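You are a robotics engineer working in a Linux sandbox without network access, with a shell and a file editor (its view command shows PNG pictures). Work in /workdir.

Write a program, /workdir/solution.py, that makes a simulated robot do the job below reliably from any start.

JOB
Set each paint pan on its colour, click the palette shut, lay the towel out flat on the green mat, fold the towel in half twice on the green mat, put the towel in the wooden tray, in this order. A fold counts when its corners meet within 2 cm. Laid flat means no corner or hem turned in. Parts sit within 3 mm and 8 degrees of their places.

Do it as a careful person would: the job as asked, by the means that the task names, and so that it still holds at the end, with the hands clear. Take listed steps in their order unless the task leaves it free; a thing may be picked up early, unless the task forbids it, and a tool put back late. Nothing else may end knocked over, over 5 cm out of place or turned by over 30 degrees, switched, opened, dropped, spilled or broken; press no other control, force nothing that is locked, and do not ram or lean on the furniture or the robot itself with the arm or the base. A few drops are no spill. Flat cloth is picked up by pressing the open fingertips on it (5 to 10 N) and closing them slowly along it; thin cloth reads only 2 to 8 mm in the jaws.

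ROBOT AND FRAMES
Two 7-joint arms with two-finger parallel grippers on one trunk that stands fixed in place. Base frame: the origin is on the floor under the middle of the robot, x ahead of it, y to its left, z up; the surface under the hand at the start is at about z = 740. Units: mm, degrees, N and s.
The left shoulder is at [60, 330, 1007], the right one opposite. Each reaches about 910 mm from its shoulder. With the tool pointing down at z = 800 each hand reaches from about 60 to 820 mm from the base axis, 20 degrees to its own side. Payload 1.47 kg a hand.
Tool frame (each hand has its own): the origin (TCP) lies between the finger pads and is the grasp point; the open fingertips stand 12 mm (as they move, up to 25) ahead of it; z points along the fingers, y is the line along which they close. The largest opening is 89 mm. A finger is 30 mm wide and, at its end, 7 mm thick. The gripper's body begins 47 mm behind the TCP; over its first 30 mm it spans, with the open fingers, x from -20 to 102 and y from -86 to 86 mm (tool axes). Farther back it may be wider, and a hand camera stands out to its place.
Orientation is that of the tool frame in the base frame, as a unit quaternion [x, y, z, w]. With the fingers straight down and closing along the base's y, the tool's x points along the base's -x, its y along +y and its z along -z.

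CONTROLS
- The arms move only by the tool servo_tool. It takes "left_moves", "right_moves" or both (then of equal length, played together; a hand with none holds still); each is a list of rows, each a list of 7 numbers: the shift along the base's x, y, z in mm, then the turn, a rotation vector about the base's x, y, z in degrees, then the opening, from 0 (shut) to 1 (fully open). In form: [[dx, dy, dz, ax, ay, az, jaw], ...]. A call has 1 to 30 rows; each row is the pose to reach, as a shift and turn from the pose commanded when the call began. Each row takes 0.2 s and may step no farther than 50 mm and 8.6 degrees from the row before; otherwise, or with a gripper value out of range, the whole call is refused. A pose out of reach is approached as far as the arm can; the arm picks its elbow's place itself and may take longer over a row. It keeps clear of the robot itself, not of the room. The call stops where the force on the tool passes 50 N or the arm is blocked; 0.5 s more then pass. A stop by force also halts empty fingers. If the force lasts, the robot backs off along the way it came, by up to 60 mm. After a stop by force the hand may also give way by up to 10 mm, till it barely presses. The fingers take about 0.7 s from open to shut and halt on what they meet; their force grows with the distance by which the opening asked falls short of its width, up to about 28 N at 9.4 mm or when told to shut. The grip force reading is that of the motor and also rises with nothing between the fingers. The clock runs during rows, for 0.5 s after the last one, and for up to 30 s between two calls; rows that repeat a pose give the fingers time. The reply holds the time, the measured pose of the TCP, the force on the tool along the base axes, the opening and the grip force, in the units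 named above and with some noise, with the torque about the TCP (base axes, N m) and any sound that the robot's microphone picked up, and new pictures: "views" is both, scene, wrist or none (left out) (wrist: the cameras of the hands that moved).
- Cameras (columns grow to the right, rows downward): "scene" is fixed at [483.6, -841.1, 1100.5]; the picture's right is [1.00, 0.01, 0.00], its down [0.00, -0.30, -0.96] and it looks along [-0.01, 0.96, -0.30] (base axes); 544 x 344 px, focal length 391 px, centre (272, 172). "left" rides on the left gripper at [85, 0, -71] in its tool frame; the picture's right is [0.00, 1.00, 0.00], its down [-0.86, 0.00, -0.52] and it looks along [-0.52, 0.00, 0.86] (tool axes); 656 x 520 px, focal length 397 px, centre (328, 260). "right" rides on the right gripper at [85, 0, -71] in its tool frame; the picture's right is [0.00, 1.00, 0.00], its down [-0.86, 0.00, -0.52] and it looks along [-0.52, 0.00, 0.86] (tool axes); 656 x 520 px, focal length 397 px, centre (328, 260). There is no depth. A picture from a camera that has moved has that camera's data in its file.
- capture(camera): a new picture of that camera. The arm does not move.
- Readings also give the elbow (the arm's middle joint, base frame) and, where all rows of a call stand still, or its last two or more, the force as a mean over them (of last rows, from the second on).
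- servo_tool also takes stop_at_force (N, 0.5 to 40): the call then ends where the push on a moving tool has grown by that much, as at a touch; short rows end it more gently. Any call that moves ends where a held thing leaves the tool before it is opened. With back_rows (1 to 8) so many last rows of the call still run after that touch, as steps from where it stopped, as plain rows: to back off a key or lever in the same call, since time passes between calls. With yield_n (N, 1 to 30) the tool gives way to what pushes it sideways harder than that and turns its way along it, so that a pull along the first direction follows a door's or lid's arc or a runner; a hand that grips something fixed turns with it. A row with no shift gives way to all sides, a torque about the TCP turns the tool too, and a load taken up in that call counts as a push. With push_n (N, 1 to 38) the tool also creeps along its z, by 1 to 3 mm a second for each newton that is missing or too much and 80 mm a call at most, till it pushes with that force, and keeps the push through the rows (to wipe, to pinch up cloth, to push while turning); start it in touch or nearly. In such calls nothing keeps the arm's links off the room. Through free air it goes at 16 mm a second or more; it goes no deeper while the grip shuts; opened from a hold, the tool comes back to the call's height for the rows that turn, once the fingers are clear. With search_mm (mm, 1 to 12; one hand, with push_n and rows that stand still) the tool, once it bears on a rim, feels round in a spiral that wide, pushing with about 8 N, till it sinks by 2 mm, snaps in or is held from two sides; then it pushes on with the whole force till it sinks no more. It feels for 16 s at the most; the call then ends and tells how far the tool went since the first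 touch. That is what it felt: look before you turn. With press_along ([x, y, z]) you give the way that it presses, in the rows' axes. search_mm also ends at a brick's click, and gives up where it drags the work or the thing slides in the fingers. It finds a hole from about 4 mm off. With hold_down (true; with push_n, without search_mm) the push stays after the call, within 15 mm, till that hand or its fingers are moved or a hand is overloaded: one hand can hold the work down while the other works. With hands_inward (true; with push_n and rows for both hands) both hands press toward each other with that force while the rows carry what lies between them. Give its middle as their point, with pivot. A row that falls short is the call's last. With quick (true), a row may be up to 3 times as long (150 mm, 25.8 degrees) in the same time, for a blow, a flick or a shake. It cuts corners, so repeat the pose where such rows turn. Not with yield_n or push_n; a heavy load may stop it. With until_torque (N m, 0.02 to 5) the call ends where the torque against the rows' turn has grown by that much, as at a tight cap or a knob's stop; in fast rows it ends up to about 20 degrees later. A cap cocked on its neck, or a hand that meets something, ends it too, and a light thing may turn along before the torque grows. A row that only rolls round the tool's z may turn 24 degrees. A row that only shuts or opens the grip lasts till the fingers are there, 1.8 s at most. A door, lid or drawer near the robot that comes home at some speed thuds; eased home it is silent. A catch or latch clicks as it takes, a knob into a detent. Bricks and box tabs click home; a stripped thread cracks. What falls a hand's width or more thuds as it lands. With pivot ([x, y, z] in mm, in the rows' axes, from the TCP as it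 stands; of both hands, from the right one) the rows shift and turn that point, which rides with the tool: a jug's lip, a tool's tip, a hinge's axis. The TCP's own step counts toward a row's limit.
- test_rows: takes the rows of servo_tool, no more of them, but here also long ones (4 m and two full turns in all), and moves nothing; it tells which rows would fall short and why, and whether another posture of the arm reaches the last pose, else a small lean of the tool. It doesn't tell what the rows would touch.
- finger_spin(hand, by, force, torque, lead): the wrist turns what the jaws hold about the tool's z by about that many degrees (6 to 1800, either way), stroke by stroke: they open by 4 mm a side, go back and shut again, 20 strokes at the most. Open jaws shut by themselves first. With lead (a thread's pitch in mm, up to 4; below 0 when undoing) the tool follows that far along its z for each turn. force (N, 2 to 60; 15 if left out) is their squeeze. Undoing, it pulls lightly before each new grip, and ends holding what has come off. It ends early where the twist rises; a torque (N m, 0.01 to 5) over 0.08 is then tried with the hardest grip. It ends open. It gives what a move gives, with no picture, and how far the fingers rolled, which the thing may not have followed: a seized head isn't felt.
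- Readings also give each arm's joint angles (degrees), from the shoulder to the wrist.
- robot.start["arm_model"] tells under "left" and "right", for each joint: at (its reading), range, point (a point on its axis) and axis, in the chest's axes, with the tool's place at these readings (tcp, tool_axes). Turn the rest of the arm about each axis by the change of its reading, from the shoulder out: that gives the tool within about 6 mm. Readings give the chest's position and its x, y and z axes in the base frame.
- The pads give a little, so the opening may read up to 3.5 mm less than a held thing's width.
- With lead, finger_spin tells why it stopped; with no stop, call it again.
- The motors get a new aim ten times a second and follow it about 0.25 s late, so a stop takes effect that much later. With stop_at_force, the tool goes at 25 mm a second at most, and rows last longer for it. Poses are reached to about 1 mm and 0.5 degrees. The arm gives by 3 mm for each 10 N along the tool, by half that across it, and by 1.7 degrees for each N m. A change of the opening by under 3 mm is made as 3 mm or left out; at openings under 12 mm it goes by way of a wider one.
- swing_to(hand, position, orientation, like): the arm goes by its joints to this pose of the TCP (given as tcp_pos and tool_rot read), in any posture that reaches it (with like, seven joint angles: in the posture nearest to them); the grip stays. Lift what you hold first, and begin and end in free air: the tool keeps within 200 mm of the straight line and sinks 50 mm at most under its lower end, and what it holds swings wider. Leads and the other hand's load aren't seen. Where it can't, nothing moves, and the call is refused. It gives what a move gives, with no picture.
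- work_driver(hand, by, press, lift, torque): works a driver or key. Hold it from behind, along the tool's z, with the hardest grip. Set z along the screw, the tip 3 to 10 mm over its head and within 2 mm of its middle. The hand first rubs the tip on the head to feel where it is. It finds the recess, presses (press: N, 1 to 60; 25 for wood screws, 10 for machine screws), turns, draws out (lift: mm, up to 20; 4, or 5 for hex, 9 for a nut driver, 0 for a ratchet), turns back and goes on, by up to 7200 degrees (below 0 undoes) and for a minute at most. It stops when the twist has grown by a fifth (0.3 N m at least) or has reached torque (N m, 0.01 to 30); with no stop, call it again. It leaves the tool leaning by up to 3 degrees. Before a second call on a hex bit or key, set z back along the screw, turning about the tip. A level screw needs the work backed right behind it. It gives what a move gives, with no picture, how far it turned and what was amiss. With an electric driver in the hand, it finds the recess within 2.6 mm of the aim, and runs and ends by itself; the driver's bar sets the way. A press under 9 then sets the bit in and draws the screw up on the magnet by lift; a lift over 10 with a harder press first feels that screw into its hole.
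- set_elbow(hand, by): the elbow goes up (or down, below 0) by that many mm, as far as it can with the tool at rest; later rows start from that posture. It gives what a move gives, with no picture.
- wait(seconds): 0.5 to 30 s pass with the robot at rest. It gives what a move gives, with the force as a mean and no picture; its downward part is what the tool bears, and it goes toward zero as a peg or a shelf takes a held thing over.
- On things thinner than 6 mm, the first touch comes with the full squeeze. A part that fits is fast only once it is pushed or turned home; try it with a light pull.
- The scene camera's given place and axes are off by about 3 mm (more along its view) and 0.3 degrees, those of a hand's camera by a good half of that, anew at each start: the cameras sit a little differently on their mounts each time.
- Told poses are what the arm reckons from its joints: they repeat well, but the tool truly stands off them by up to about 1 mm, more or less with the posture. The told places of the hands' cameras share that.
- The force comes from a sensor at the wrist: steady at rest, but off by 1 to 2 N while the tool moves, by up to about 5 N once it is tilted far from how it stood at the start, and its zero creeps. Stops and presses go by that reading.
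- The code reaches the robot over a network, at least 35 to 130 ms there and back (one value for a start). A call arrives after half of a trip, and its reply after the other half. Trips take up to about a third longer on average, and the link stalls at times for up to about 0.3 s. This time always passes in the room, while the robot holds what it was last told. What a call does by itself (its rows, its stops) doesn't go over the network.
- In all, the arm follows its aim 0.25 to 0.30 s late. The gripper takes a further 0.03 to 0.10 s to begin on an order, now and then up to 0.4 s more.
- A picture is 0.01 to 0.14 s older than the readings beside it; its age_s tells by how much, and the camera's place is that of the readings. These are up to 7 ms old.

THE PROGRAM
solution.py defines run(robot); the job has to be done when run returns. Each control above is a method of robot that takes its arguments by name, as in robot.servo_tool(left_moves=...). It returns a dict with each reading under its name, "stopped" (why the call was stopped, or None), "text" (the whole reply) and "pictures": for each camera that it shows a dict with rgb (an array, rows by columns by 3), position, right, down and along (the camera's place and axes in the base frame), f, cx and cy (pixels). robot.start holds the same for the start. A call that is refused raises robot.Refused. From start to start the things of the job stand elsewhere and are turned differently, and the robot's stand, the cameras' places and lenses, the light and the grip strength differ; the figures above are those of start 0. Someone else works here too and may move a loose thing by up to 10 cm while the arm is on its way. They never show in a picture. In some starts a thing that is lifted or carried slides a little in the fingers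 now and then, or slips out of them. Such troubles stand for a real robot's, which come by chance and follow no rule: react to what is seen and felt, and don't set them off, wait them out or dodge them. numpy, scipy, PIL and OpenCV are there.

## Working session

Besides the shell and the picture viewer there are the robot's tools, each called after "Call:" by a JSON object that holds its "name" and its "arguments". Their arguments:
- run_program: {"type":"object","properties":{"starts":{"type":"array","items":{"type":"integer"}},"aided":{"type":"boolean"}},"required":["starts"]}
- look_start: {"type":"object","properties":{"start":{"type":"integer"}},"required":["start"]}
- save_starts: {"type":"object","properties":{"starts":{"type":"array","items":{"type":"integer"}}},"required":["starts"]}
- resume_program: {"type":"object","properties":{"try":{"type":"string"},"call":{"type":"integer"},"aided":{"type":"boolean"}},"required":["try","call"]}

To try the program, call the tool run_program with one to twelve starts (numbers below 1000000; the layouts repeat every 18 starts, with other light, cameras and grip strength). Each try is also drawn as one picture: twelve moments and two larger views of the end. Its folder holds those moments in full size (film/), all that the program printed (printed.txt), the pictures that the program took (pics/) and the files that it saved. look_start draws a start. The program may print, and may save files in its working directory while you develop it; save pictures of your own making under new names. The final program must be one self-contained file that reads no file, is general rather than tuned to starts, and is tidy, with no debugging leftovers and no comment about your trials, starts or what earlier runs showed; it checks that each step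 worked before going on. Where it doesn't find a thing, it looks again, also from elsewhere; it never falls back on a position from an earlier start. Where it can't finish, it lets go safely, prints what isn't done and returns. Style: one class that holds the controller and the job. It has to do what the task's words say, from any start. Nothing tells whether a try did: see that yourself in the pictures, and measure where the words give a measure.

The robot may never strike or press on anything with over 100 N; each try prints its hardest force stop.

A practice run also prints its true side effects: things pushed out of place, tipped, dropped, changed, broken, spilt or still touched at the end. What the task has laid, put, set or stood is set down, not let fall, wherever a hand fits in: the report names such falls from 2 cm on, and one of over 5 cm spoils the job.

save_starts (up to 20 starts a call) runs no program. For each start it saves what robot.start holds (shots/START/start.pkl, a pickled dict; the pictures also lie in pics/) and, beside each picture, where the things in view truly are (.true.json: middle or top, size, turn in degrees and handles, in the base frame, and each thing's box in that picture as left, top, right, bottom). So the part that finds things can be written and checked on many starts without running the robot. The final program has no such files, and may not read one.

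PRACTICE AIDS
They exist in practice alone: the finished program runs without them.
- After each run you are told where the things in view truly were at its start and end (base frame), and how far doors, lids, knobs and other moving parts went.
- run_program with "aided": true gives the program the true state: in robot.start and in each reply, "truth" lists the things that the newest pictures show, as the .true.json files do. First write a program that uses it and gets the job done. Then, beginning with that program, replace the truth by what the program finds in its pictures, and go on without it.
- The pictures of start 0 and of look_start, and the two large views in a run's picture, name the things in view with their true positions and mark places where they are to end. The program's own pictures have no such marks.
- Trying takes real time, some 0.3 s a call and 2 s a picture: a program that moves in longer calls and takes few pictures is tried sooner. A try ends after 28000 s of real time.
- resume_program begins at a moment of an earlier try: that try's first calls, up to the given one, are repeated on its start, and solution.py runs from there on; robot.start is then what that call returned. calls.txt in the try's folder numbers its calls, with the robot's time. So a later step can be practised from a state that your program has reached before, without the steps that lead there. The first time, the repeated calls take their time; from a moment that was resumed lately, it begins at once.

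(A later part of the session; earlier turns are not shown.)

View /workdir/tmp/m_r0.png

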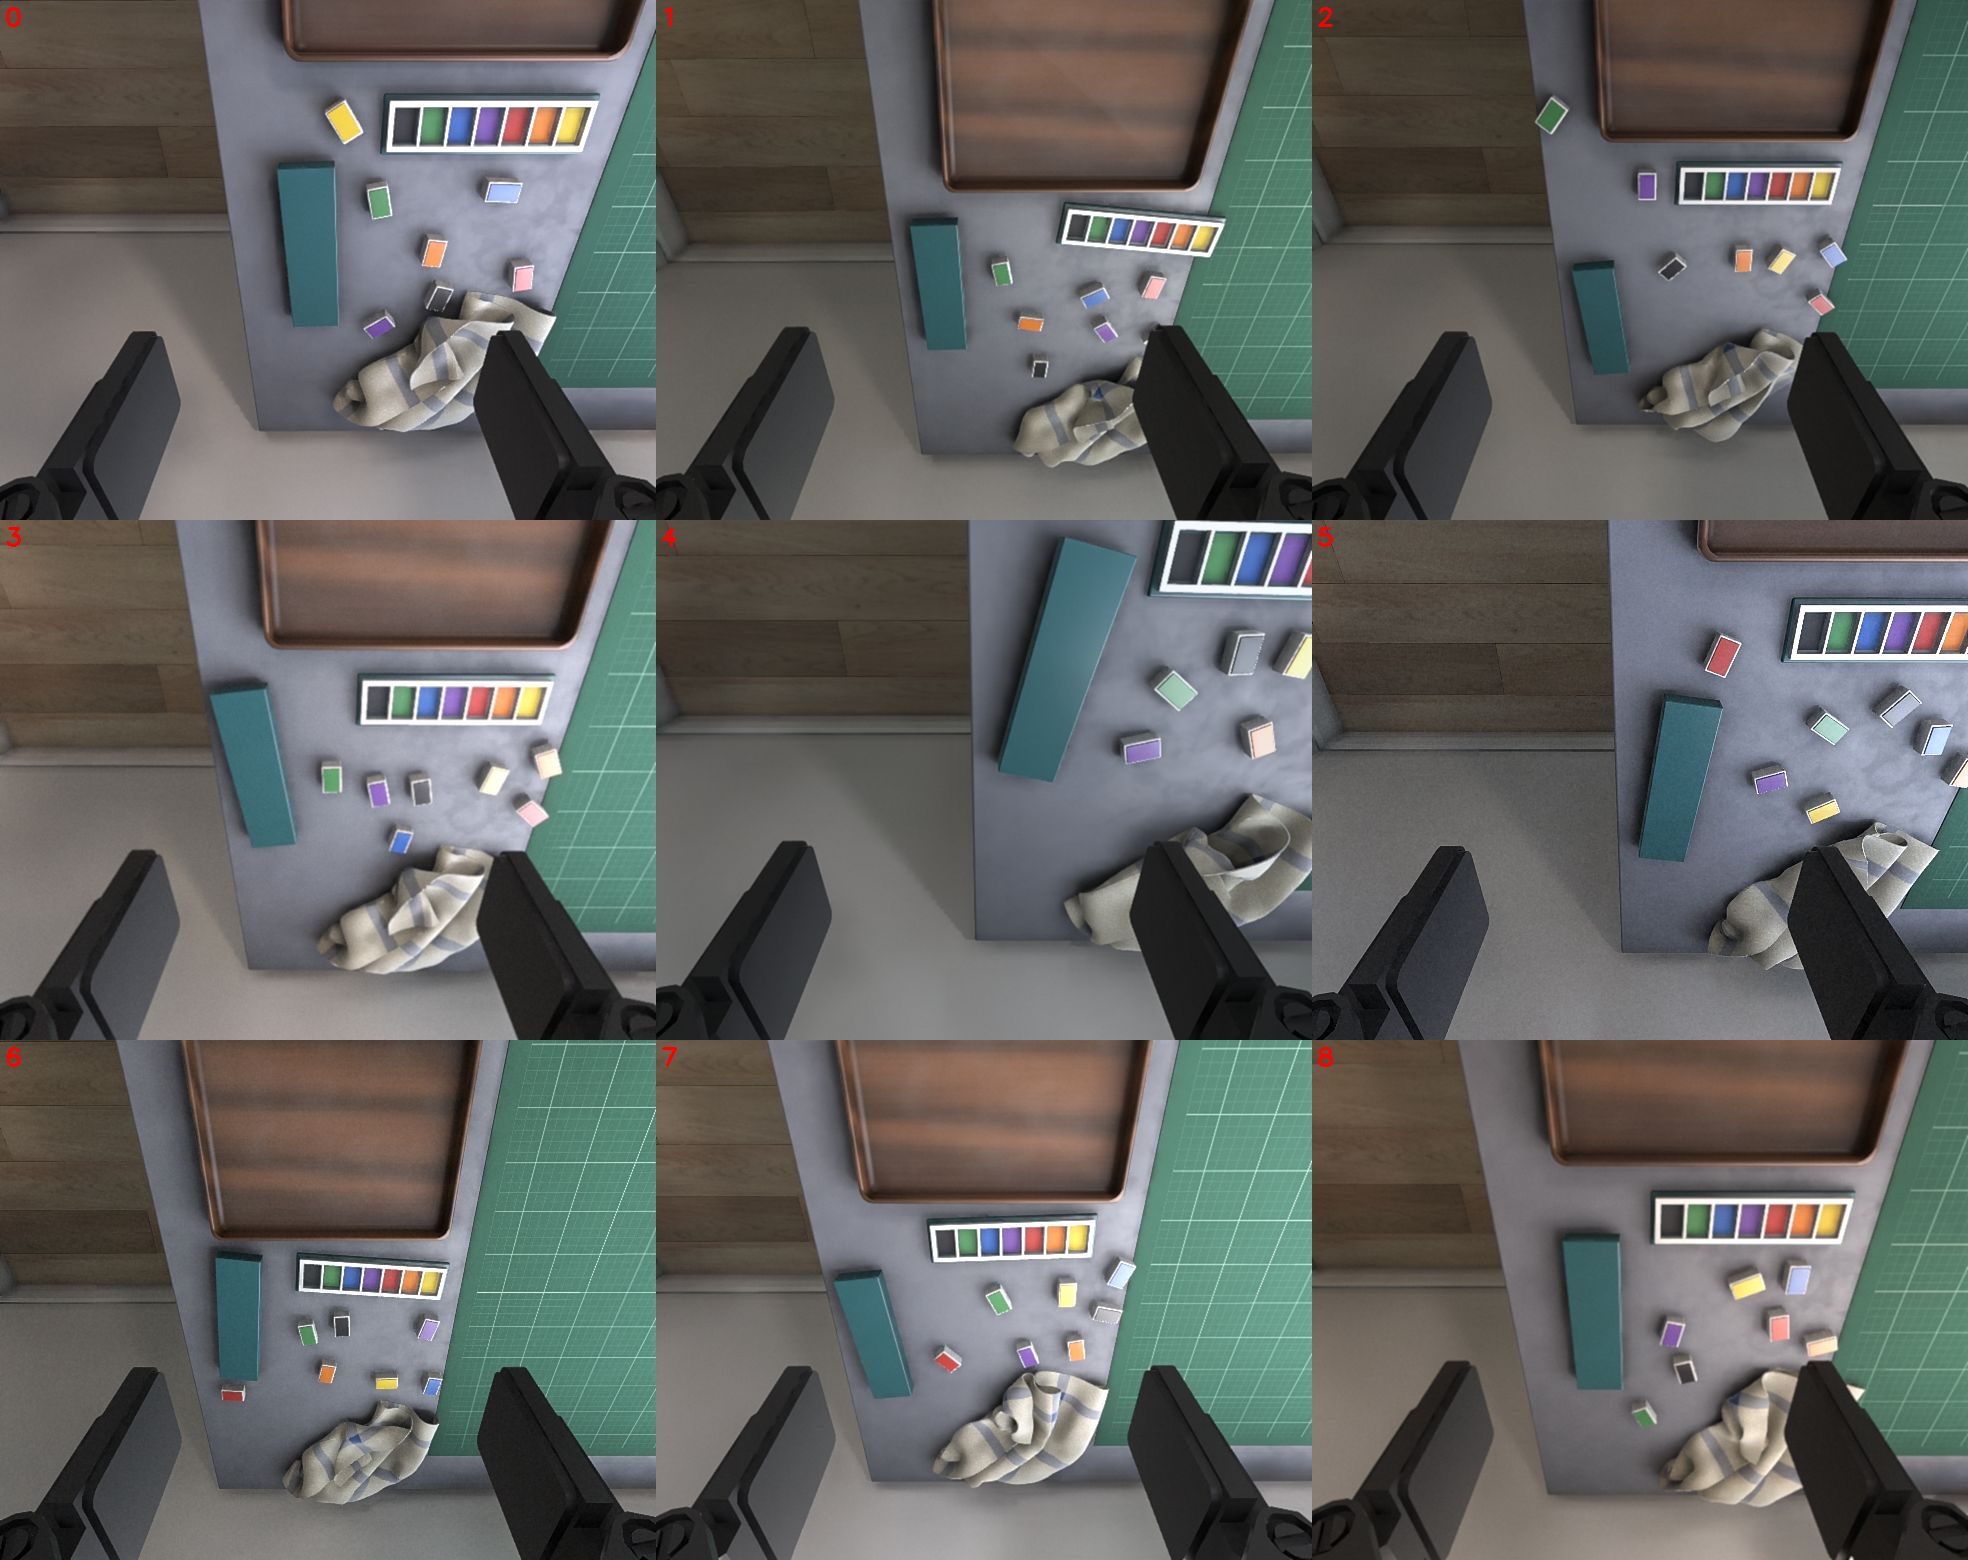

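View /workdir/tmp/m_r1.png

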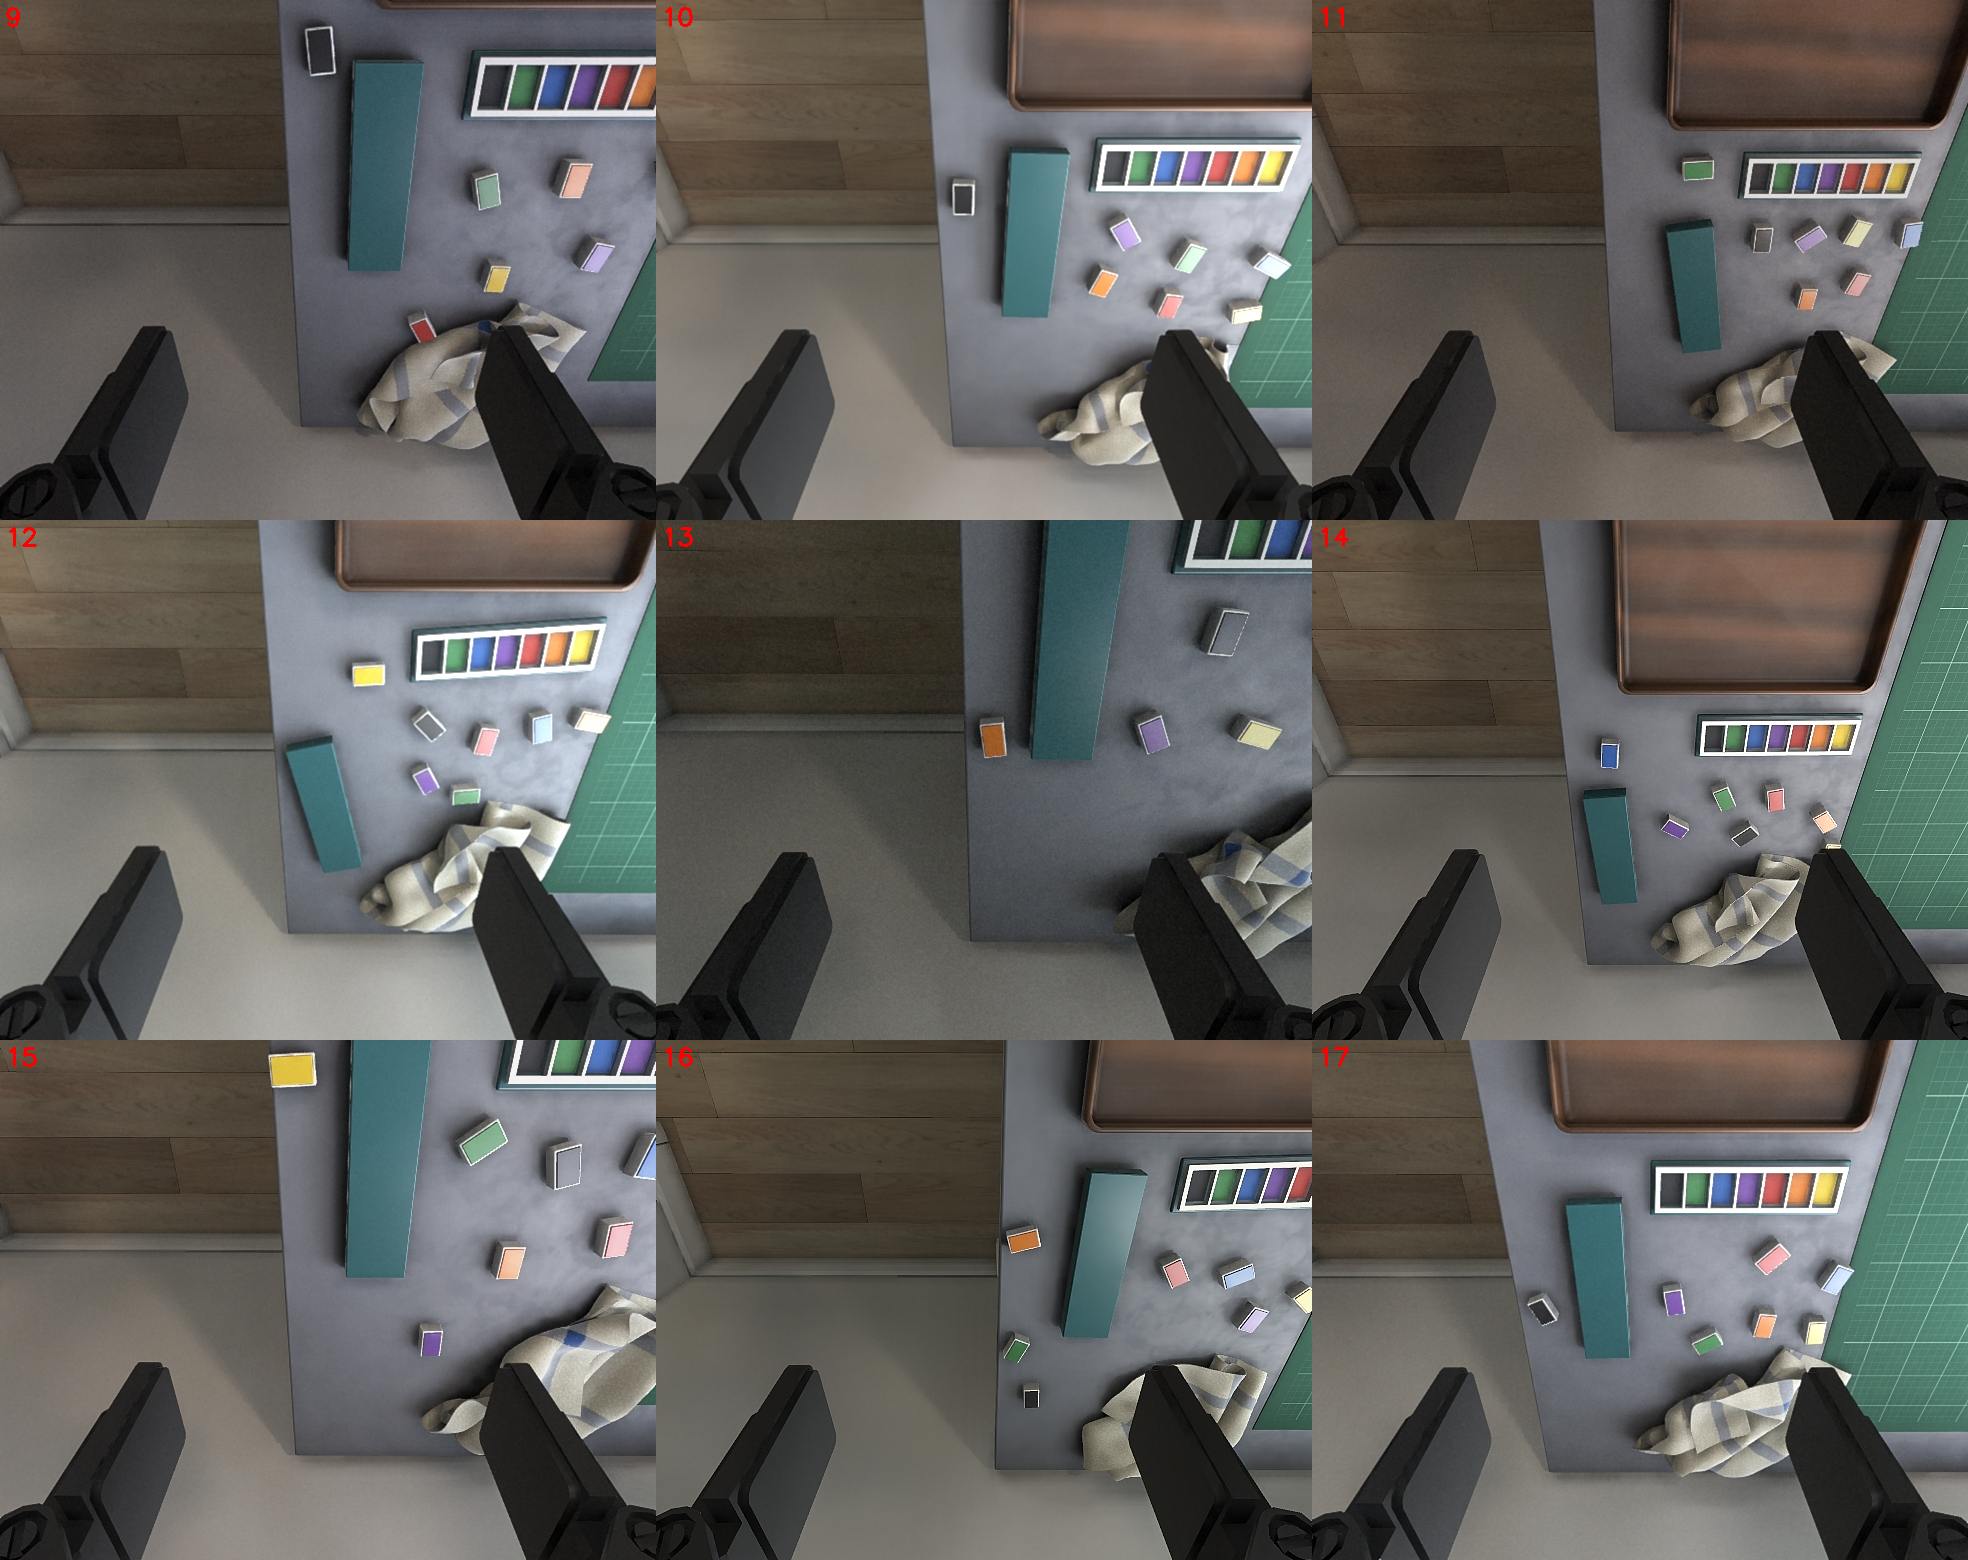

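View /workdir/tmp/m_s0.png

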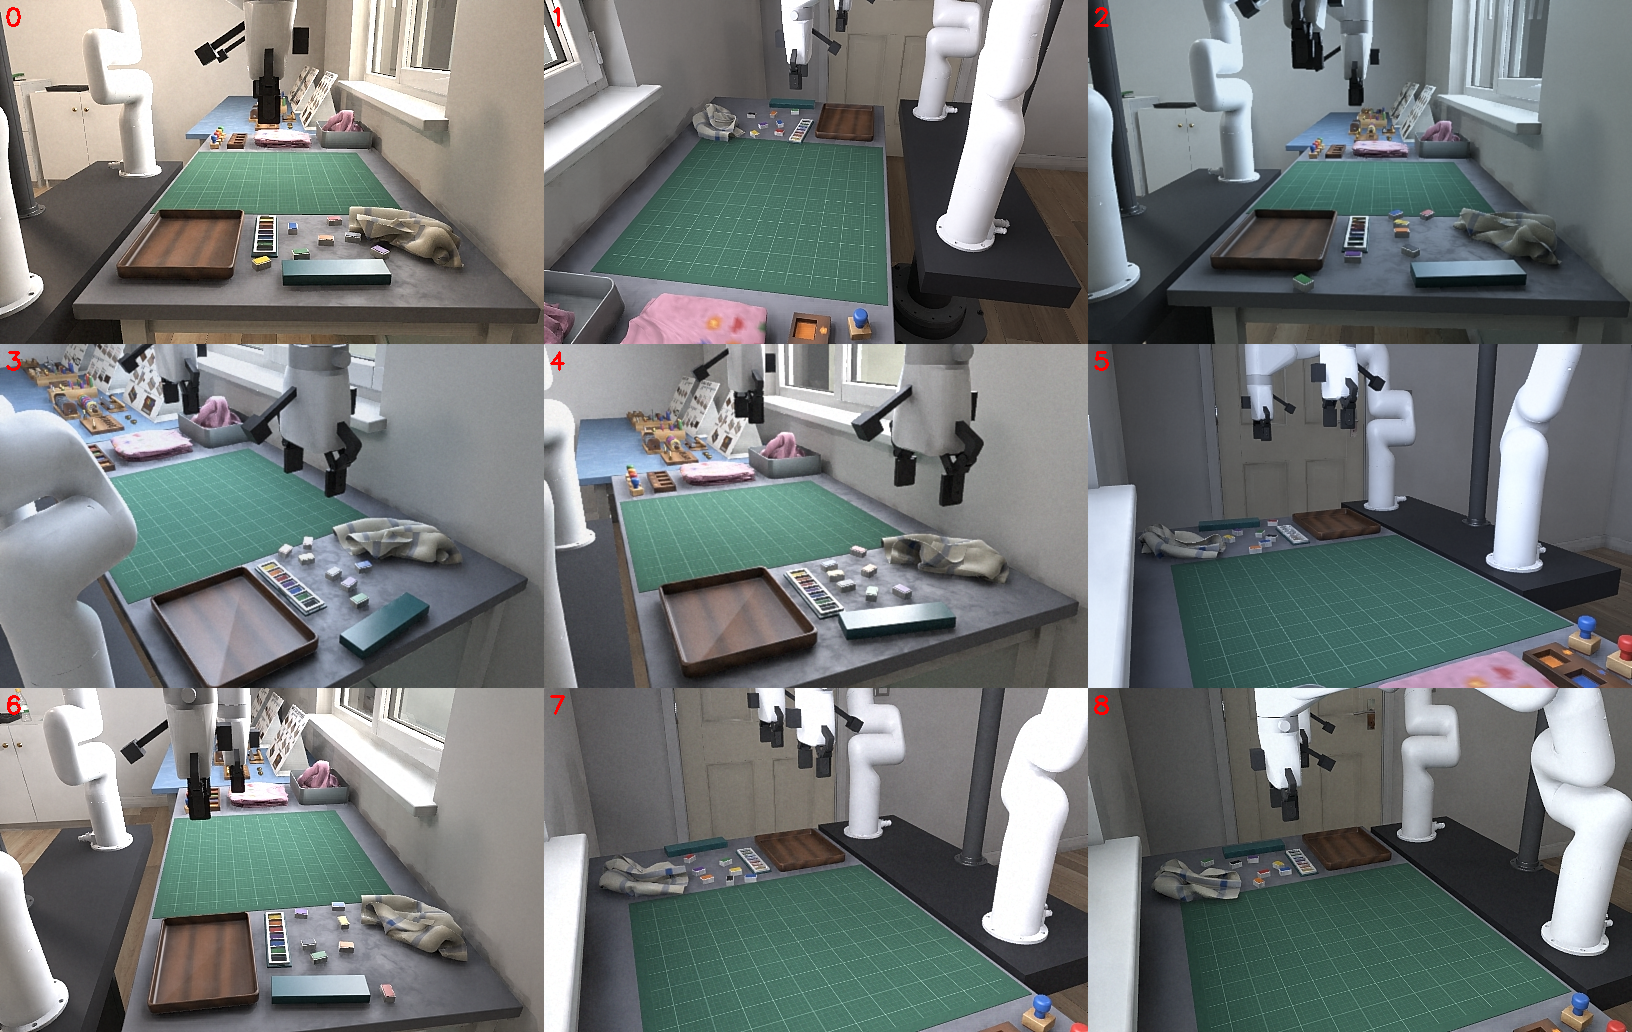

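```bash
cd /workdir; cat > base.py <<'E'
import numpy as np, cv2, time
from scipy.spatial.transform import Rotation as Rot
DOWN = np.diag([-1.0, 1.0, -1.0])
def tool(yaw=0.0, pitch=0.0, roll=0.0):
    """pitch>0 swings the fingers toward the camera side (camera looks straight down at 31)."""
    return Rot.from_euler('z', yaw, degrees=True).as_matrix() @ DOWN @ Rot.from_euler('yx', [pitch, roll], degrees=True).as_matrix()
class Ctl:
    def __init__(s, robot):
        s.robot = robot; s.r = robot.start
        s.jaw = {h: min(1, s.r[h + '_opening'] / 88.8) for h in ('left', 'right')}
        for h in s.jaw:
            if s.jaw[h] < 0.15: s.jaw[h] = 0
        s.t0 = time.time()
    def pos(s, h): return np.array(s.r[h + '_tcp_pos'], float)
    def rot(s, h): return Rot.from_quat(s.r[h + '_tool_rot']).as_matrix()
    def rows(s, h, p, R, jaw, n):
        d = np.zeros(3) if p is None else np.array(p, float) - s.pos(h)
        w = np.zeros(3) if R is None else Rot.from_matrix(R @ s.rot(h).T).as_rotvec(degrees=True)
        return [[*(d * k / n), *(w * k / n), jaw] for k in range(1, n + 1)]
    def go(s, h, p=None, R=None, jaw=None, step=45, n=None, **kw):
        if jaw is not None: s.jaw[h] = jaw
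        r = np.array(s.rows(h, p, R, s.jaw[h], 1)[0])
        n = n or int(max(1, np.ceil(np.linalg.norm(r[:3]) / step), np.ceil(np.linalg.norm(r[3:6]) / 8.4)))
        rows = [[float(x) for x in q] for q in s.rows(h, p, R, s.jaw[h], n)]
        return s.call('servo_tool', **{h + '_moves': rows}, **kw)
    def call(s, name, **kw):
        t = time.time()
        s.r = getattr(s.robot, name)(**kw)
        r = s.r
        print(f"[{name} real {time.time()-t:.1f}s clock {r['clock']}] stop={r['stopped']}")
        for h in ('left', 'right'):
            if h + '_moves' in kw or kw.get('hand') == h:
                print('   ', h, r[h + '_tcp_pos'], 'F', r[h + '_wrist_force'], 'open', r[h + '_opening'], r[h + '_finger_force'], 'q', r[h + '_joint angles'])
        return r
    def pic(s, cam):
        t = time.time()
        r = s.robot.capture(camera=cam)
        print(f'[capture {cam} real {time.time()-t:.1f}s]', r.get('clock'))
        return r
E
cat > body.py <<'E'
import os
def run(robot):
    print(os.getcwd(), os.listdir('.'), os.path.exists('/workdir/base.py'), os.cpu_count())
    c = Ctl(robot)
    c.go('right', [430, -130, 950], tool(0, 31))
    print(c.r['text'])
    r = c.pic('right'); print(r['text']); print(r.keys())
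    c.go('right', [520, -110, 880], tool(0, 31), views='wrist')
    c.go('right', [520, -110, 820], tool(0, 31), views='wrist')
    c.go('right', [465, -110, 800], tool(0, 0), views='wrist')
    c.go('right', [630, -140, 900], tool(0, 31), views='wrist')
    c.go('right', [585, -259, 830], tool(0, 0), views='wrist')
    c.go('right', [521, -86, 790], tool(0, 0), jaw=0.5, views='wrist')
    c.go('right', [521, -86, 850], tool(-90, 0), jaw=0.5, views='wrist')
    c.go('right', [465, -110, 790], tool(-90, 0), jaw=0.5, views='both')
    c.go('right', [465, -110, 900], tool(-90, 0), jaw=1)
    c.go('right', [700, -119, 900], tool(0, 0), views='wrist')
    c.go('right', [740, -119, 850], tool(0, 0), views='both')
    c.go('right', [740, -119, 750], stop_at_force=5, views='both')
    print(c.r['text'])
    c.go('right', jaw=0, views='both')
    print(c.r['text'])
    c.go('right', [700, -100, 950], views='both')
    c.go('left', [400, 450, 1050], tool(30,0))
    c.go('right', [550, 100, 1150], views='both')
    c.go('right', n=5, views='both')
    print(c.r['text'])
E
cat base.py body.py > solution.py
```

```text
(no output)
```

Call:
{"name": "run_program", "arguments": {"starts": [0], "aided": true}}

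```text
start 0: the program ran to its end; ended at 39 s after 19 calls; force stops 0; side effects: paint towel is still touched; picture: runs/002_start0/film.png
truly, at the start (base frame, mm): pocket palette middle [465.0, -110.0, 745.0], turned -90.0 degrees; paint pan middle [521.0, -86.0, 747.0], turned -2.0 degrees; paint pan middle [461.0, -230.0, 747.0], turned 122.0 degrees; paint pan middle [640.0, -126.0, 747.0], turned -105.0 degrees; paint pan middle [531.0, -196.0, 747.0], turned -78.0 degrees; paint pan middle [614.0, -45.0, 747.0], turned 100.0 degrees; paint pan middle [585.0, -139.0, 747.0], turned -96.0 degrees; paint pan middle [679.0, -187.0, 747.0], turned -143.0 degrees; palette lid middle [585.0, -259.0, 750.0], turned -178.0 degrees; towel middle [754.0, -119.0, 758.0], its own corners [[761.0, -69.0, 754.0], [821.0, -216.0, 741.0], [757.0, -147.0, 772.0], [662.0, -9.0, 741.0]], 26% lying open; green mat top [490.0, 305.0, 742.0], turned 90.0 degrees; cloth tray top [318.0, -150.0, 745.0], turned -90.0 degrees; wooden tray middle [318.0, -150.0, 752.0], turned -90.0 degrees
truly, at the end (base frame, mm): pocket palette middle [465.0, -110.0, 745.0], turned -90.0 degrees; paint pan middle [521.0, -86.0, 747.0], turned -2.0 degrees; paint pan middle [461.0, -230.0, 747.0], turned 122.0 degrees; paint pan middle [640.0, -126.0, 747.0], turned -105.0 degrees; paint pan middle [531.0, -196.0, 747.0], turned -78.0 degrees; paint pan middle [614.0, -45.0, 747.0], turned 100.0 degrees; paint pan middle [585.0, -139.0, 747.0], turned -96.0 degrees; paint pan middle [679.0, -187.0, 747.0], turned -143.0 degrees; palette lid middle [585.0, -259.0, 750.0], turned -178.0 degrees; towel middle [619.0, 28.0, 1014.0], its own corners [[684.0, 88.0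, 914.0], [682.0, -33.0, 935.0], [612.0, 23.0, 1074.0], [596.0, 12.0, 899.0]], 12% lying open; green mat top [490.0, 305.0, 742.0], turned 90.0 degrees; cloth tray top [318.0, -150.0, 745.0], turned -90.0 degrees; fabric stamp middle [242.0, 665.0, 766.0], turned -76.0 degrees; folded t-shirt middle [510.0, 762.0, 771.0], turned -89.0 degrees; fabric stamp middle [242.0, 730.0, 766.0], turned -83.0 degrees; stamp holder middle [325.0, 765.0, 750.0], turned -90.0 degrees
1, 0.0, 1.0]]
[servo_tool real 23.7s clock 30.6] stop=None
    right [745.5, -119.7, 766.7] F [-1.2, -3.1, 18.5] open 6.4 15.6 q [19.0, 68.0, -4.8, 44.1, 5.0, 67.3, -164.6]
clock: 30.6
left_tcp_pos: [446.2, 120.2, 1012.8]
left_tool_rot: [0.0, 1.0, 0.001, 0.0]
left_wrist_force: [0.2, 0.2, 0.1]
left_mean force: [0.13, 0.12, 0.08]
left_wrist_torque: [-0.03, 0.02, 0.0]
left_opening: 88.8
left_finger_force: 0.0
left_joint angles: [40.8, -7.2, -11.6, 117.1, -1.6, 70.0, -150.2]
left_elbow: [78.0, 329.0, 1304.0]
right_tcp_pos: [745.5, -119.7, 766.7]
right_tool_rot: [0.001, 1.0, 0.004, 0.006]
right_wrist_force: [-1.2, -3.1, 18.5]
right_mean force: [-0.79, -1.46, 15.44]
right_wrist_torque: [-0.01, 0.23, 0.04]
right_opening: 6.4
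right_finger_force: 15.6
right_joint angles: [19.0, 68.0, -4.8, 44.1, 5.0, 67.3, -164.6]
right_elbow: [337.1, -238.9, 1068.9]
right joints allow a turn about the tool's z of: [350.0, -10.0]
chest position: [-0.4, 0.0, 1007.0]
chest axes: [[1.0, 0.0, 0.0005], [0.0, 1.0, 0.0], [-0.0005, 0.0, 1.0]]
[servo_tool real 14.1s clock 32.3] stop=None
    right [693.3, -99.4, 931.7] F [0.1, -0.1, -1.0] open 5.2 28.1 q [23.9, 46.2, -7.2, 55.7, 5.2, 78.4, -162.2]
[servo_tool real 18.0s clock 35.4] stop=None
    left [400.0, 449.4, 1050.2] F [0.2, -0.1, -0.2] open 88.8 0.1 q [19.5, -28.1, -30.9, 125.7, -14.4, 79.0, -155.8]
[servo_tool real 15.7s clock 37.4] stop=None
    right [602.3, 25.0, 1067.8] F [0.0, 0.0, -0.1] open 5.2 28.4 q [34.3, 50.2, -4.1, 25.5, 3.1, 104.1, -147.6]
[servo_tool real 9.9s clock 39.1] stop=None
    right [602.4, 24.8, 1067.7] F [0.0, 0.0, -0.1] open 5.2 27.9 q [34.3, 50.2, -4.1, 25.6, 3.1, 104.1, -147.6]
clock: 39.1
left_tcp_pos: [400.4, 449.2, 1050.1]
left_tool_rot: [-0.256, 0.967, 0.001, 0.002]
left_wrist_force: [0.2, 0.1, 0.0]
left_mean force: [0.17, -0.04, 0.0]
left_wrist_torque: [-0.01, 0.02, 0.0]
left_opening: 88.8
left_finger_force: 0.0
left_joint angles: [19.6, -28.0, -30.9, 125.7, -14.4, 79.0, -155.8]
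left_elbow: [-23.0, 387.9, 1287.0]
right_tcp_pos: [602.4, 24.8, 1067.7]
right_tool_rot: [0.0, 1.0, 0.0, 0.002]
right_wrist_force: [0.0, 0.0, -0.1]
right_mean force: [0.04, 0.0, -0.08]
right_wrist_torque: [0.0, 0.0, 0.01]
right_opening: 5.2
right_finger_force: 27.9
right_joint angles: [34.3, 50.2, -4.1, 25.6, 3.1, 104.1, -147.6]
right_elbow: [276.0, -188.0, 1155.0]
right joints allow a turn about the tool's z of: [330.0, -30.0]
chest position: [-0.0, 0.0, 1007.0]
chest axes: [[1.0, 0.0, 0.0], [0.0, 1.0, 0.0], [0.0, 0.0, 1.0]]
```

```bash
cd /workdir; ls runs/002_start0 runs/002_start0/pics runs/002_start0/film; cat runs/002_start0/printed.txt | head -120; cat runs/002_start0/calls.txt | cut -c1-200
```

```text
runs/002_start0:
calls.txt
film
film.png
pics
printed.txt
solution.py

runs/002_start0/film:
00_0s.png
01_6s.png
02_13s.png
03_17s.png
04_22s.png
05_27s.png
06_27s.png
07_31s.png
08_32s.png
09_37s.png
10_39s.png
11_39s.png

runs/002_start0/pics:
000_left.json
000_left.png
000_right.json
000_right.png
000_scene.json
000_scene.png
002_right.json
002_right.png
003_right.json
003_right.png
004_right.json
004_right.png
005_right.json
005_right.png
007_right.json
007_right.png
008_right.json
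008_right.png
009_right.json
009_right.png
011_right.json
011_right.png
012_right.json
012_right.png
012_scene.json
012_scene.png
014_right.json
014_right.png
015_right.json
015_right.png
015_scene.json
015_scene.png
016_right.json
016_right.png
016_scene.json
016_scene.png
017_right.json
017_right.png
017_scene.json
017_scene.png
018_right.json
018_right.png
018_scene.json
018_scene.png
020_right.json
020_right.png
020_scene.json
020_scene.png
021_right.json
021_right.png
021_scene.json
021_scene.png
/workdir/runs/002_start0 ['.link', 'solution.py', 'printed.txt', 'pics'] True 2
[servo_tool real 1.7s clock 1.6] stop=None
    right [429.9, -129.7, 949.8] F [-0.3, 0.0, 0.9] open 88.8 0.1 q [71.9, 26.5, -60.4, 99.1, 27.2, 99.9, -175.4]
clock: 1.6
left_tcp_pos: [446.5, 120.2, 1012.6]
left_tool_rot: [0.0, 1.0, 0.001, 0.0]
left_wrist_force: [-0.1, -0.5, 0.4]
left_wrist_torque: [0.07, 0.0, 0.0]
left_opening: 88.8
left_finger_force: 0.0
left_joint angles: [40.8, -7.2, -11.6, 117.1, -1.6, 70.0, -150.2]
left_elbow: [78.0, 329.0, 1304.0]
right_tcp_pos: [429.9, -129.7, 949.8]
right_tool_rot: [-0.001, 0.964, 0.0, -0.267]
right_wrist_force: [-0.3, 0.0, 0.9]
right_wrist_torque: [-0.01, -0.07, 0.02]
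right_opening: 88.8
right_finger_force: 0.1
right_joint angles: [71.9, 26.5, -60.4, 99.1, 27.2, 99.9, -175.4]
right_elbow: [151.0, -197.9, 1258.0]
right joints allow a turn about the tool's z of: [360.0, 0.0]
chest position: [-0.1, -0.1, 1007.0]
chest axes: [[1.0, 0.0002, 0.0001], [-0.0002, 1.0, 0.0001], [-0.0001, -0.0001, 1.0]]
[capture right real 1.1s] None
taken
dict_keys(['stopped', 'text', 'taken', 'truth', 'pictures'])
[servo_tool real 1.9s clock 3.0] stop=None
    right [519.9, -110.0, 880.4] F [0.5, 0.3, 0.4] open 88.8 0.1 q [46.9, 44.2, -39.9, 76.7, 31.1, 100.4, -175.4]
[servo_tool real 1.9s clock 4.2] stop=None
    right [519.5, -110.6, 819.8] F [-0.1, 0.4, 0.0] open 88.8 0.1 q [44.7, 46.3, -34.4, 81.6, 30.5, 91.5, -175.3]
[servo_tool real 2.4s clock 5.7] stop=None
    right [466.3, -109.8, 799.9] F [-0.1, -0.2, 0.2] open 88.8 0.0 q [66.0, 17.9, -37.5, 129.4, 18.0, 37.6, -164.8]
[servo_tool real 3.1s clock 7.7] stop=None
    right [617.0, -138.1, 892.1] F [-0.1, -0.2, 0.5] open 88.8 0.0 q [20.1, 67.8, -22.2, 24.0, 26.6, 117.7, -166.8]
[servo_tool real 3.3s clock 10.3] stop=None
    right [585.0, -257.1, 830.5] F [0.1, -0.1, 0.3] open 88.8 0.0 q [16.2, 21.6, -8.7, 112.8, 4.0, 46.1, -175.2]
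[servo_tool real 3.3s clock 12.9] stop=None
    right [521.1, -87.4, 790.2] F [0.2, 0.0, 0.8] open 44.4 0.2 q [29.3, 24.0, -1.6, 116.9, 1.3, 38.7, -153.1]
[servo_tool real 3.6s clock 15.8] stop=None
    right [520.3, -86.0, 850.0] F [0.0, -0.4, 0.0] open 44.4 0.0 q [45.2, 18.7, -18.6, 114.4, 8.4, 48.0, -67.9]
[servo_tool real 2.3s clock 16.9] stop=None
    right [465.1, -109.8, 790.5] F [-0.3, 0.1, 0.3] open 44.4 0.1 q [46.1, 16.0, -17.4, 130.2, 8.2, 34.8, -67.3]
[servo_tool real 1.4s clock 18.3] stop=None
    right [465.1, -110.4, 899.5] F [0.0, -0.2, 0.3] open 88.4 0.1 q [46.5, 3.1, -18.2, 125.1, 1.1, 51.9, -62.3]
[servo_tool real 3.6s clock 21.2] stop=None
    right [700.2, -119.6, 899.4] F [0.1, 0.1, 0.1] open 88.4 0.1 q [22.4, 46.7, -7.4, 60.1, 5.6, 73.7, -164.5]
[servo_tool real 2.5s clock 22.4] stop=None
    right [739.7, -118.6, 850.1] F [0.0, 0.1, -0.1] open 88.4 0.0 q [19.6, 62.8, -6.3, 39.8, 5.7, 77.6, -164.5]
[servo_tool real 10.8s clock 27.1] stop=None
    right [740.9, -118.4, 754.2] F [-1.6, -0.2, 4.9] open 89.2 1.6 q [19.4, 68.1, -5.0, 45.9, 5.1, 65.9, -164.6]
clock: 27.1
left_tcp_pos: [446.5, 120.1, 1012.6]
left_tool_rot: [0.0, 1.0, 0.001, 0.0]
left_wrist_force: [0.1, 0.2, 0.1]
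left_wrist_torque: [-0.03, 0.01, 0.0]
left_opening: 88.8
left_finger_force: 0.0
left_joint angles: [40.8, -7.2, -11.6, 117.1, -1.6, 70.0, -150.2]
left_elbow: [78.0, 329.0, 1304.0]
right_tcp_pos: [740.9, -118.4, 754.2]
right_tool_rot: [0.0, 1.0, 0.001, 0.003]
right_wrist_force: [-1.6, -0.2, 4.9]
right_wrist_torque: [0.0, 0.01, 0.01]
right_opening: 89.2
right_finger_force: 1.6
right_joint angles: [19.4, 68.1, -5.0, 45.9, 5.1, 65.9, -164.6]
right_elbow: [336.1, -237.1, 1068.2]
right joints allow a turn about the tool's z of: [350.0, -10.0]
chest position: [-0.1, 0.0, 1007.0]
chest axes: [[1.0, 0.0, 0.0001], [0.0, 1.0, 0.0], [-0.0001, 0.0, 1.0]]
[servo_tool real 23.7s clock 30.6] stop=None
    right [745.5, -119.7, 766.7] F [-1.2, -3.1, 18.5] open 6.4 15.6 q [19.0, 68.0, -4.8, 44.1, 5.0, 67.3, -164.6]
clock: 30.6
left_tcp_pos: [446.2, 120.2, 1012.8]
left_tool_rot: [0.0, 1.0, 0.001, 0.0]
left_wrist_force: [0.2, 0.2, 0.1]
left_mean force: [0.13, 0.12, 0.08]
left_wrist_torque: [-0.03, 0.02, 0.0]
left_opening: 88.8
left_finger_force: 0.0
left_joint angles: [40.8, -7.2, -11.6, 117.1, -1.6, 70.0, -150.2]
left_elbow: [78.0, 329.0, 1304.0]
right_tcp_pos: [745.5, -119.7, 766.7]
right_tool_rot: [0.001, 1.0, 0.004, 0.006]
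right_wrist_force: [-1.2, -3.1, 18.5]
right_mean force: [-0.79, -1.46, 15.44]
right_wrist_torque: [-0.01, 0.23, 0.04]
right_opening: 6.4
right_finger_force: 15.6
right_joint angles: [19.0, 68.0, -4.8, 44.1, 5.0, 67.3, -164.6]
right_elbow: [337.1, -238.9, 1068.9]
right joints allow a turn about the tool's z of: [350.0, -10.0]
chest position: [-0.4, 0.0, 1007.0]
chest axes: [[1.0, 0.0, 0.0005], [0.0, 1.0, 0.0], [-0.0005, 0.0, 1.0]]
[servo_tool real 14.1s clock 32.3] stop=None
    right [693.3, -99.4, 931.7] F [0.1, -0.1, -1.0] open 5.2 28.1 q [23.9, 46.2, -7.2, 55.7, 5.2, 78.4, -162.2]
[servo_tool real 18.0s clock 35.4] stop=None
    left [400.0, 449.4, 1050.2] F [0.2, -0.1, -0.2] open 88.8 0.1 q [19.5, -28.1, -30.9, 125.7, -14.4, 79.0, -155.8]
[servo_tool real 15.7s clock 37.4] stop=None
    right [602.3, 25.0, 1067.8] F [0.0, 0.0, -0.1] open 5.2 28.4 q [34.3, 50.2, -4.1, 25.5, 3.1, 104.1, -147.6]
[servo_tool real 9.9s clock 39.1] stop=None
    right [602.4, 24.8, 1067.7] F [0.0, 0.0, -0.1] open 5.2 27.9 q [34.3, 50.2, -4.1, 25.6, 3.1, 104.1, -147.6]
clock: 39.1
left_tcp_pos: [400.4, 449.2, 1050.1]
left_tool_rot: [-0.256, 0.967, 0.001, 0.002]
left_wrist_force: [0.2, 0.1, 0.0]
left_mean force: [0.17, -0.04, 0.0]
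left_wrist_torque: [-0.01, 0.02, 0.0]
left_opening: 88.8
left_finger_force: 0.0
left_joint angles: [19.6, -28.0, -30.9, 125.7, -14.4, 79.0, -155.8]
left_elbow: [-23.0, 387.9, 1287.0]
right_tcp_pos: [602.4, 24.8, 1067.7]
right_tool_rot: [0.0, 1.0, 0.0, 0.002]
right_wrist_force: [0.0, 0.0, -0.1]
right_mean force: [0.04, 0.0, -0.08]
right_wrist_torque: [0.0, 0.0, 0.01]
right_opening: 5.2
right_finger_force: 27.9
right_joint angles: [34.3, 50.2, -4.1, 25.6, 3.1, 104.1, -147.6]
1 1.6 s servo_tool
2 1.8 s capture
3 3.0 s servo_tool
4 4.2 s servo_tool
5 5.7 s servo_tool
6 7.7 s servo_tool
7 10.3 s servo_tool
8 12.9 s servo_tool
9 15.8 s servo_tool
10 16.9 s servo_tool
11 18.3 s servo_tool
12 21.2 s servo_tool
13 22.4 s servo_tool
14 27.1 s servo_tool
15 30.6 s servo_tool
16 32.3 s servo_tool
17 35.4 s servo_tool
18 37.4 s servo_tool
19 39.1 s servo_tool
```

View /workdir/runs/002_start0/film.png

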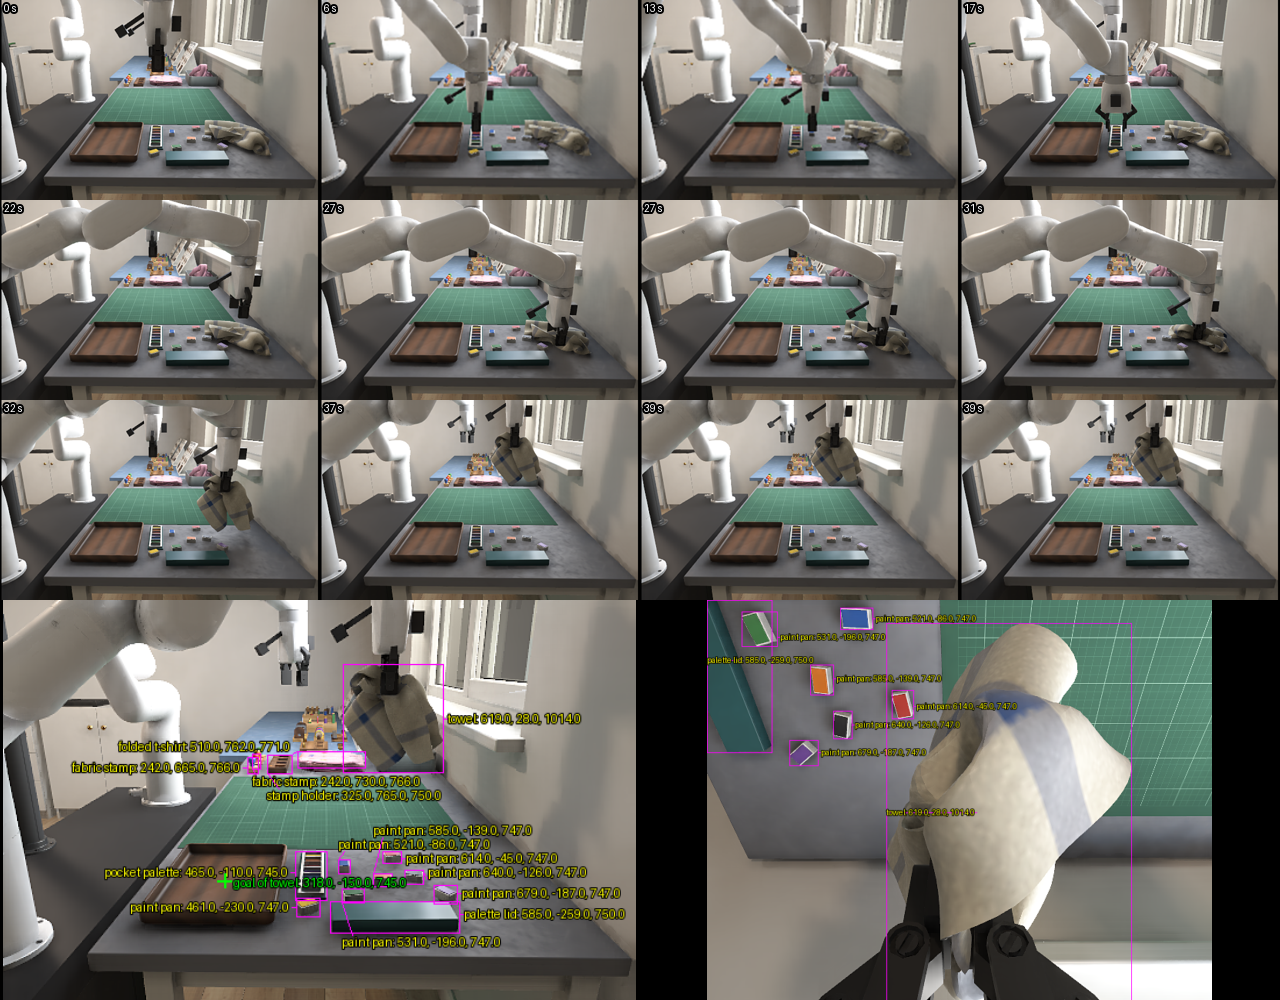

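```bash
cd /workdir; pip list 2>/dev/null; which gcc g++ cc clang; cat > tmp/mo.py <<'E'
import sys,cv2,numpy as np,glob,os
# usage: mo.py out cols scale files...
out,cols,sc=sys.argv[1],int(sys.argv[2]),float(sys.argv[3])
ims=[]
for f in sys.argv[4:]:
    im=cv2.imread(f)
    im=cv2.resize(im,None,fx=sc,fy=sc,interpolation=cv2.INTER_AREA if sc<1 else cv2.INTER_CUBIC)
    cv2.putText(im,os.path.basename(f)[:-4],(4,14),0,0.5,(0,255,255),1)
    ims.append(im)
H=max(i.shape[0] for i in ims);W=max(i.shape[1] for i in ims)
rows=(len(ims)+cols-1)//cols
M=np.zeros((H*rows,W*cols,3),np.uint8)
for k,im in enumerate(ims):
    r,c=divmod(k,cols);M[r*H:r*H+im.shape[0],c*W:c*W+im.shape[1]]=im
cv2.imwrite(out,M)
E
cd runs/002_start0/pics; python3 /workdir/tmp/mo.py /workdir/tmp/a.png 3 1 002_right.png 003_right.png 004_right.png 005_right.png 007_right.png 008_right.png 009_right.png 011_right.png 012_right.png;  python3 /workdir/tmp/mo.py /workdir/tmp/b.png 3 0.8 014_right.png 015_right.png 016_right.png 017_right.png 018_right.png 020_scene.png
```

```text
which: no gcc in (/usr/local/sbin:/usr/local/bin:/usr/sbin:/usr/bin:/sbin:/bin)
which: no g++ in (/usr/local/sbin:/usr/local/bin:/usr/sbin:/usr/bin:/sbin:/bin)
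which: no cc in (/usr/local/sbin:/usr/local/bin:/usr/sbin:/usr/bin:/sbin:/bin)
which: no clang in (/usr/local/sbin:/usr/local/bin:/usr/sbin:/usr/bin:/sbin:/bin)
```

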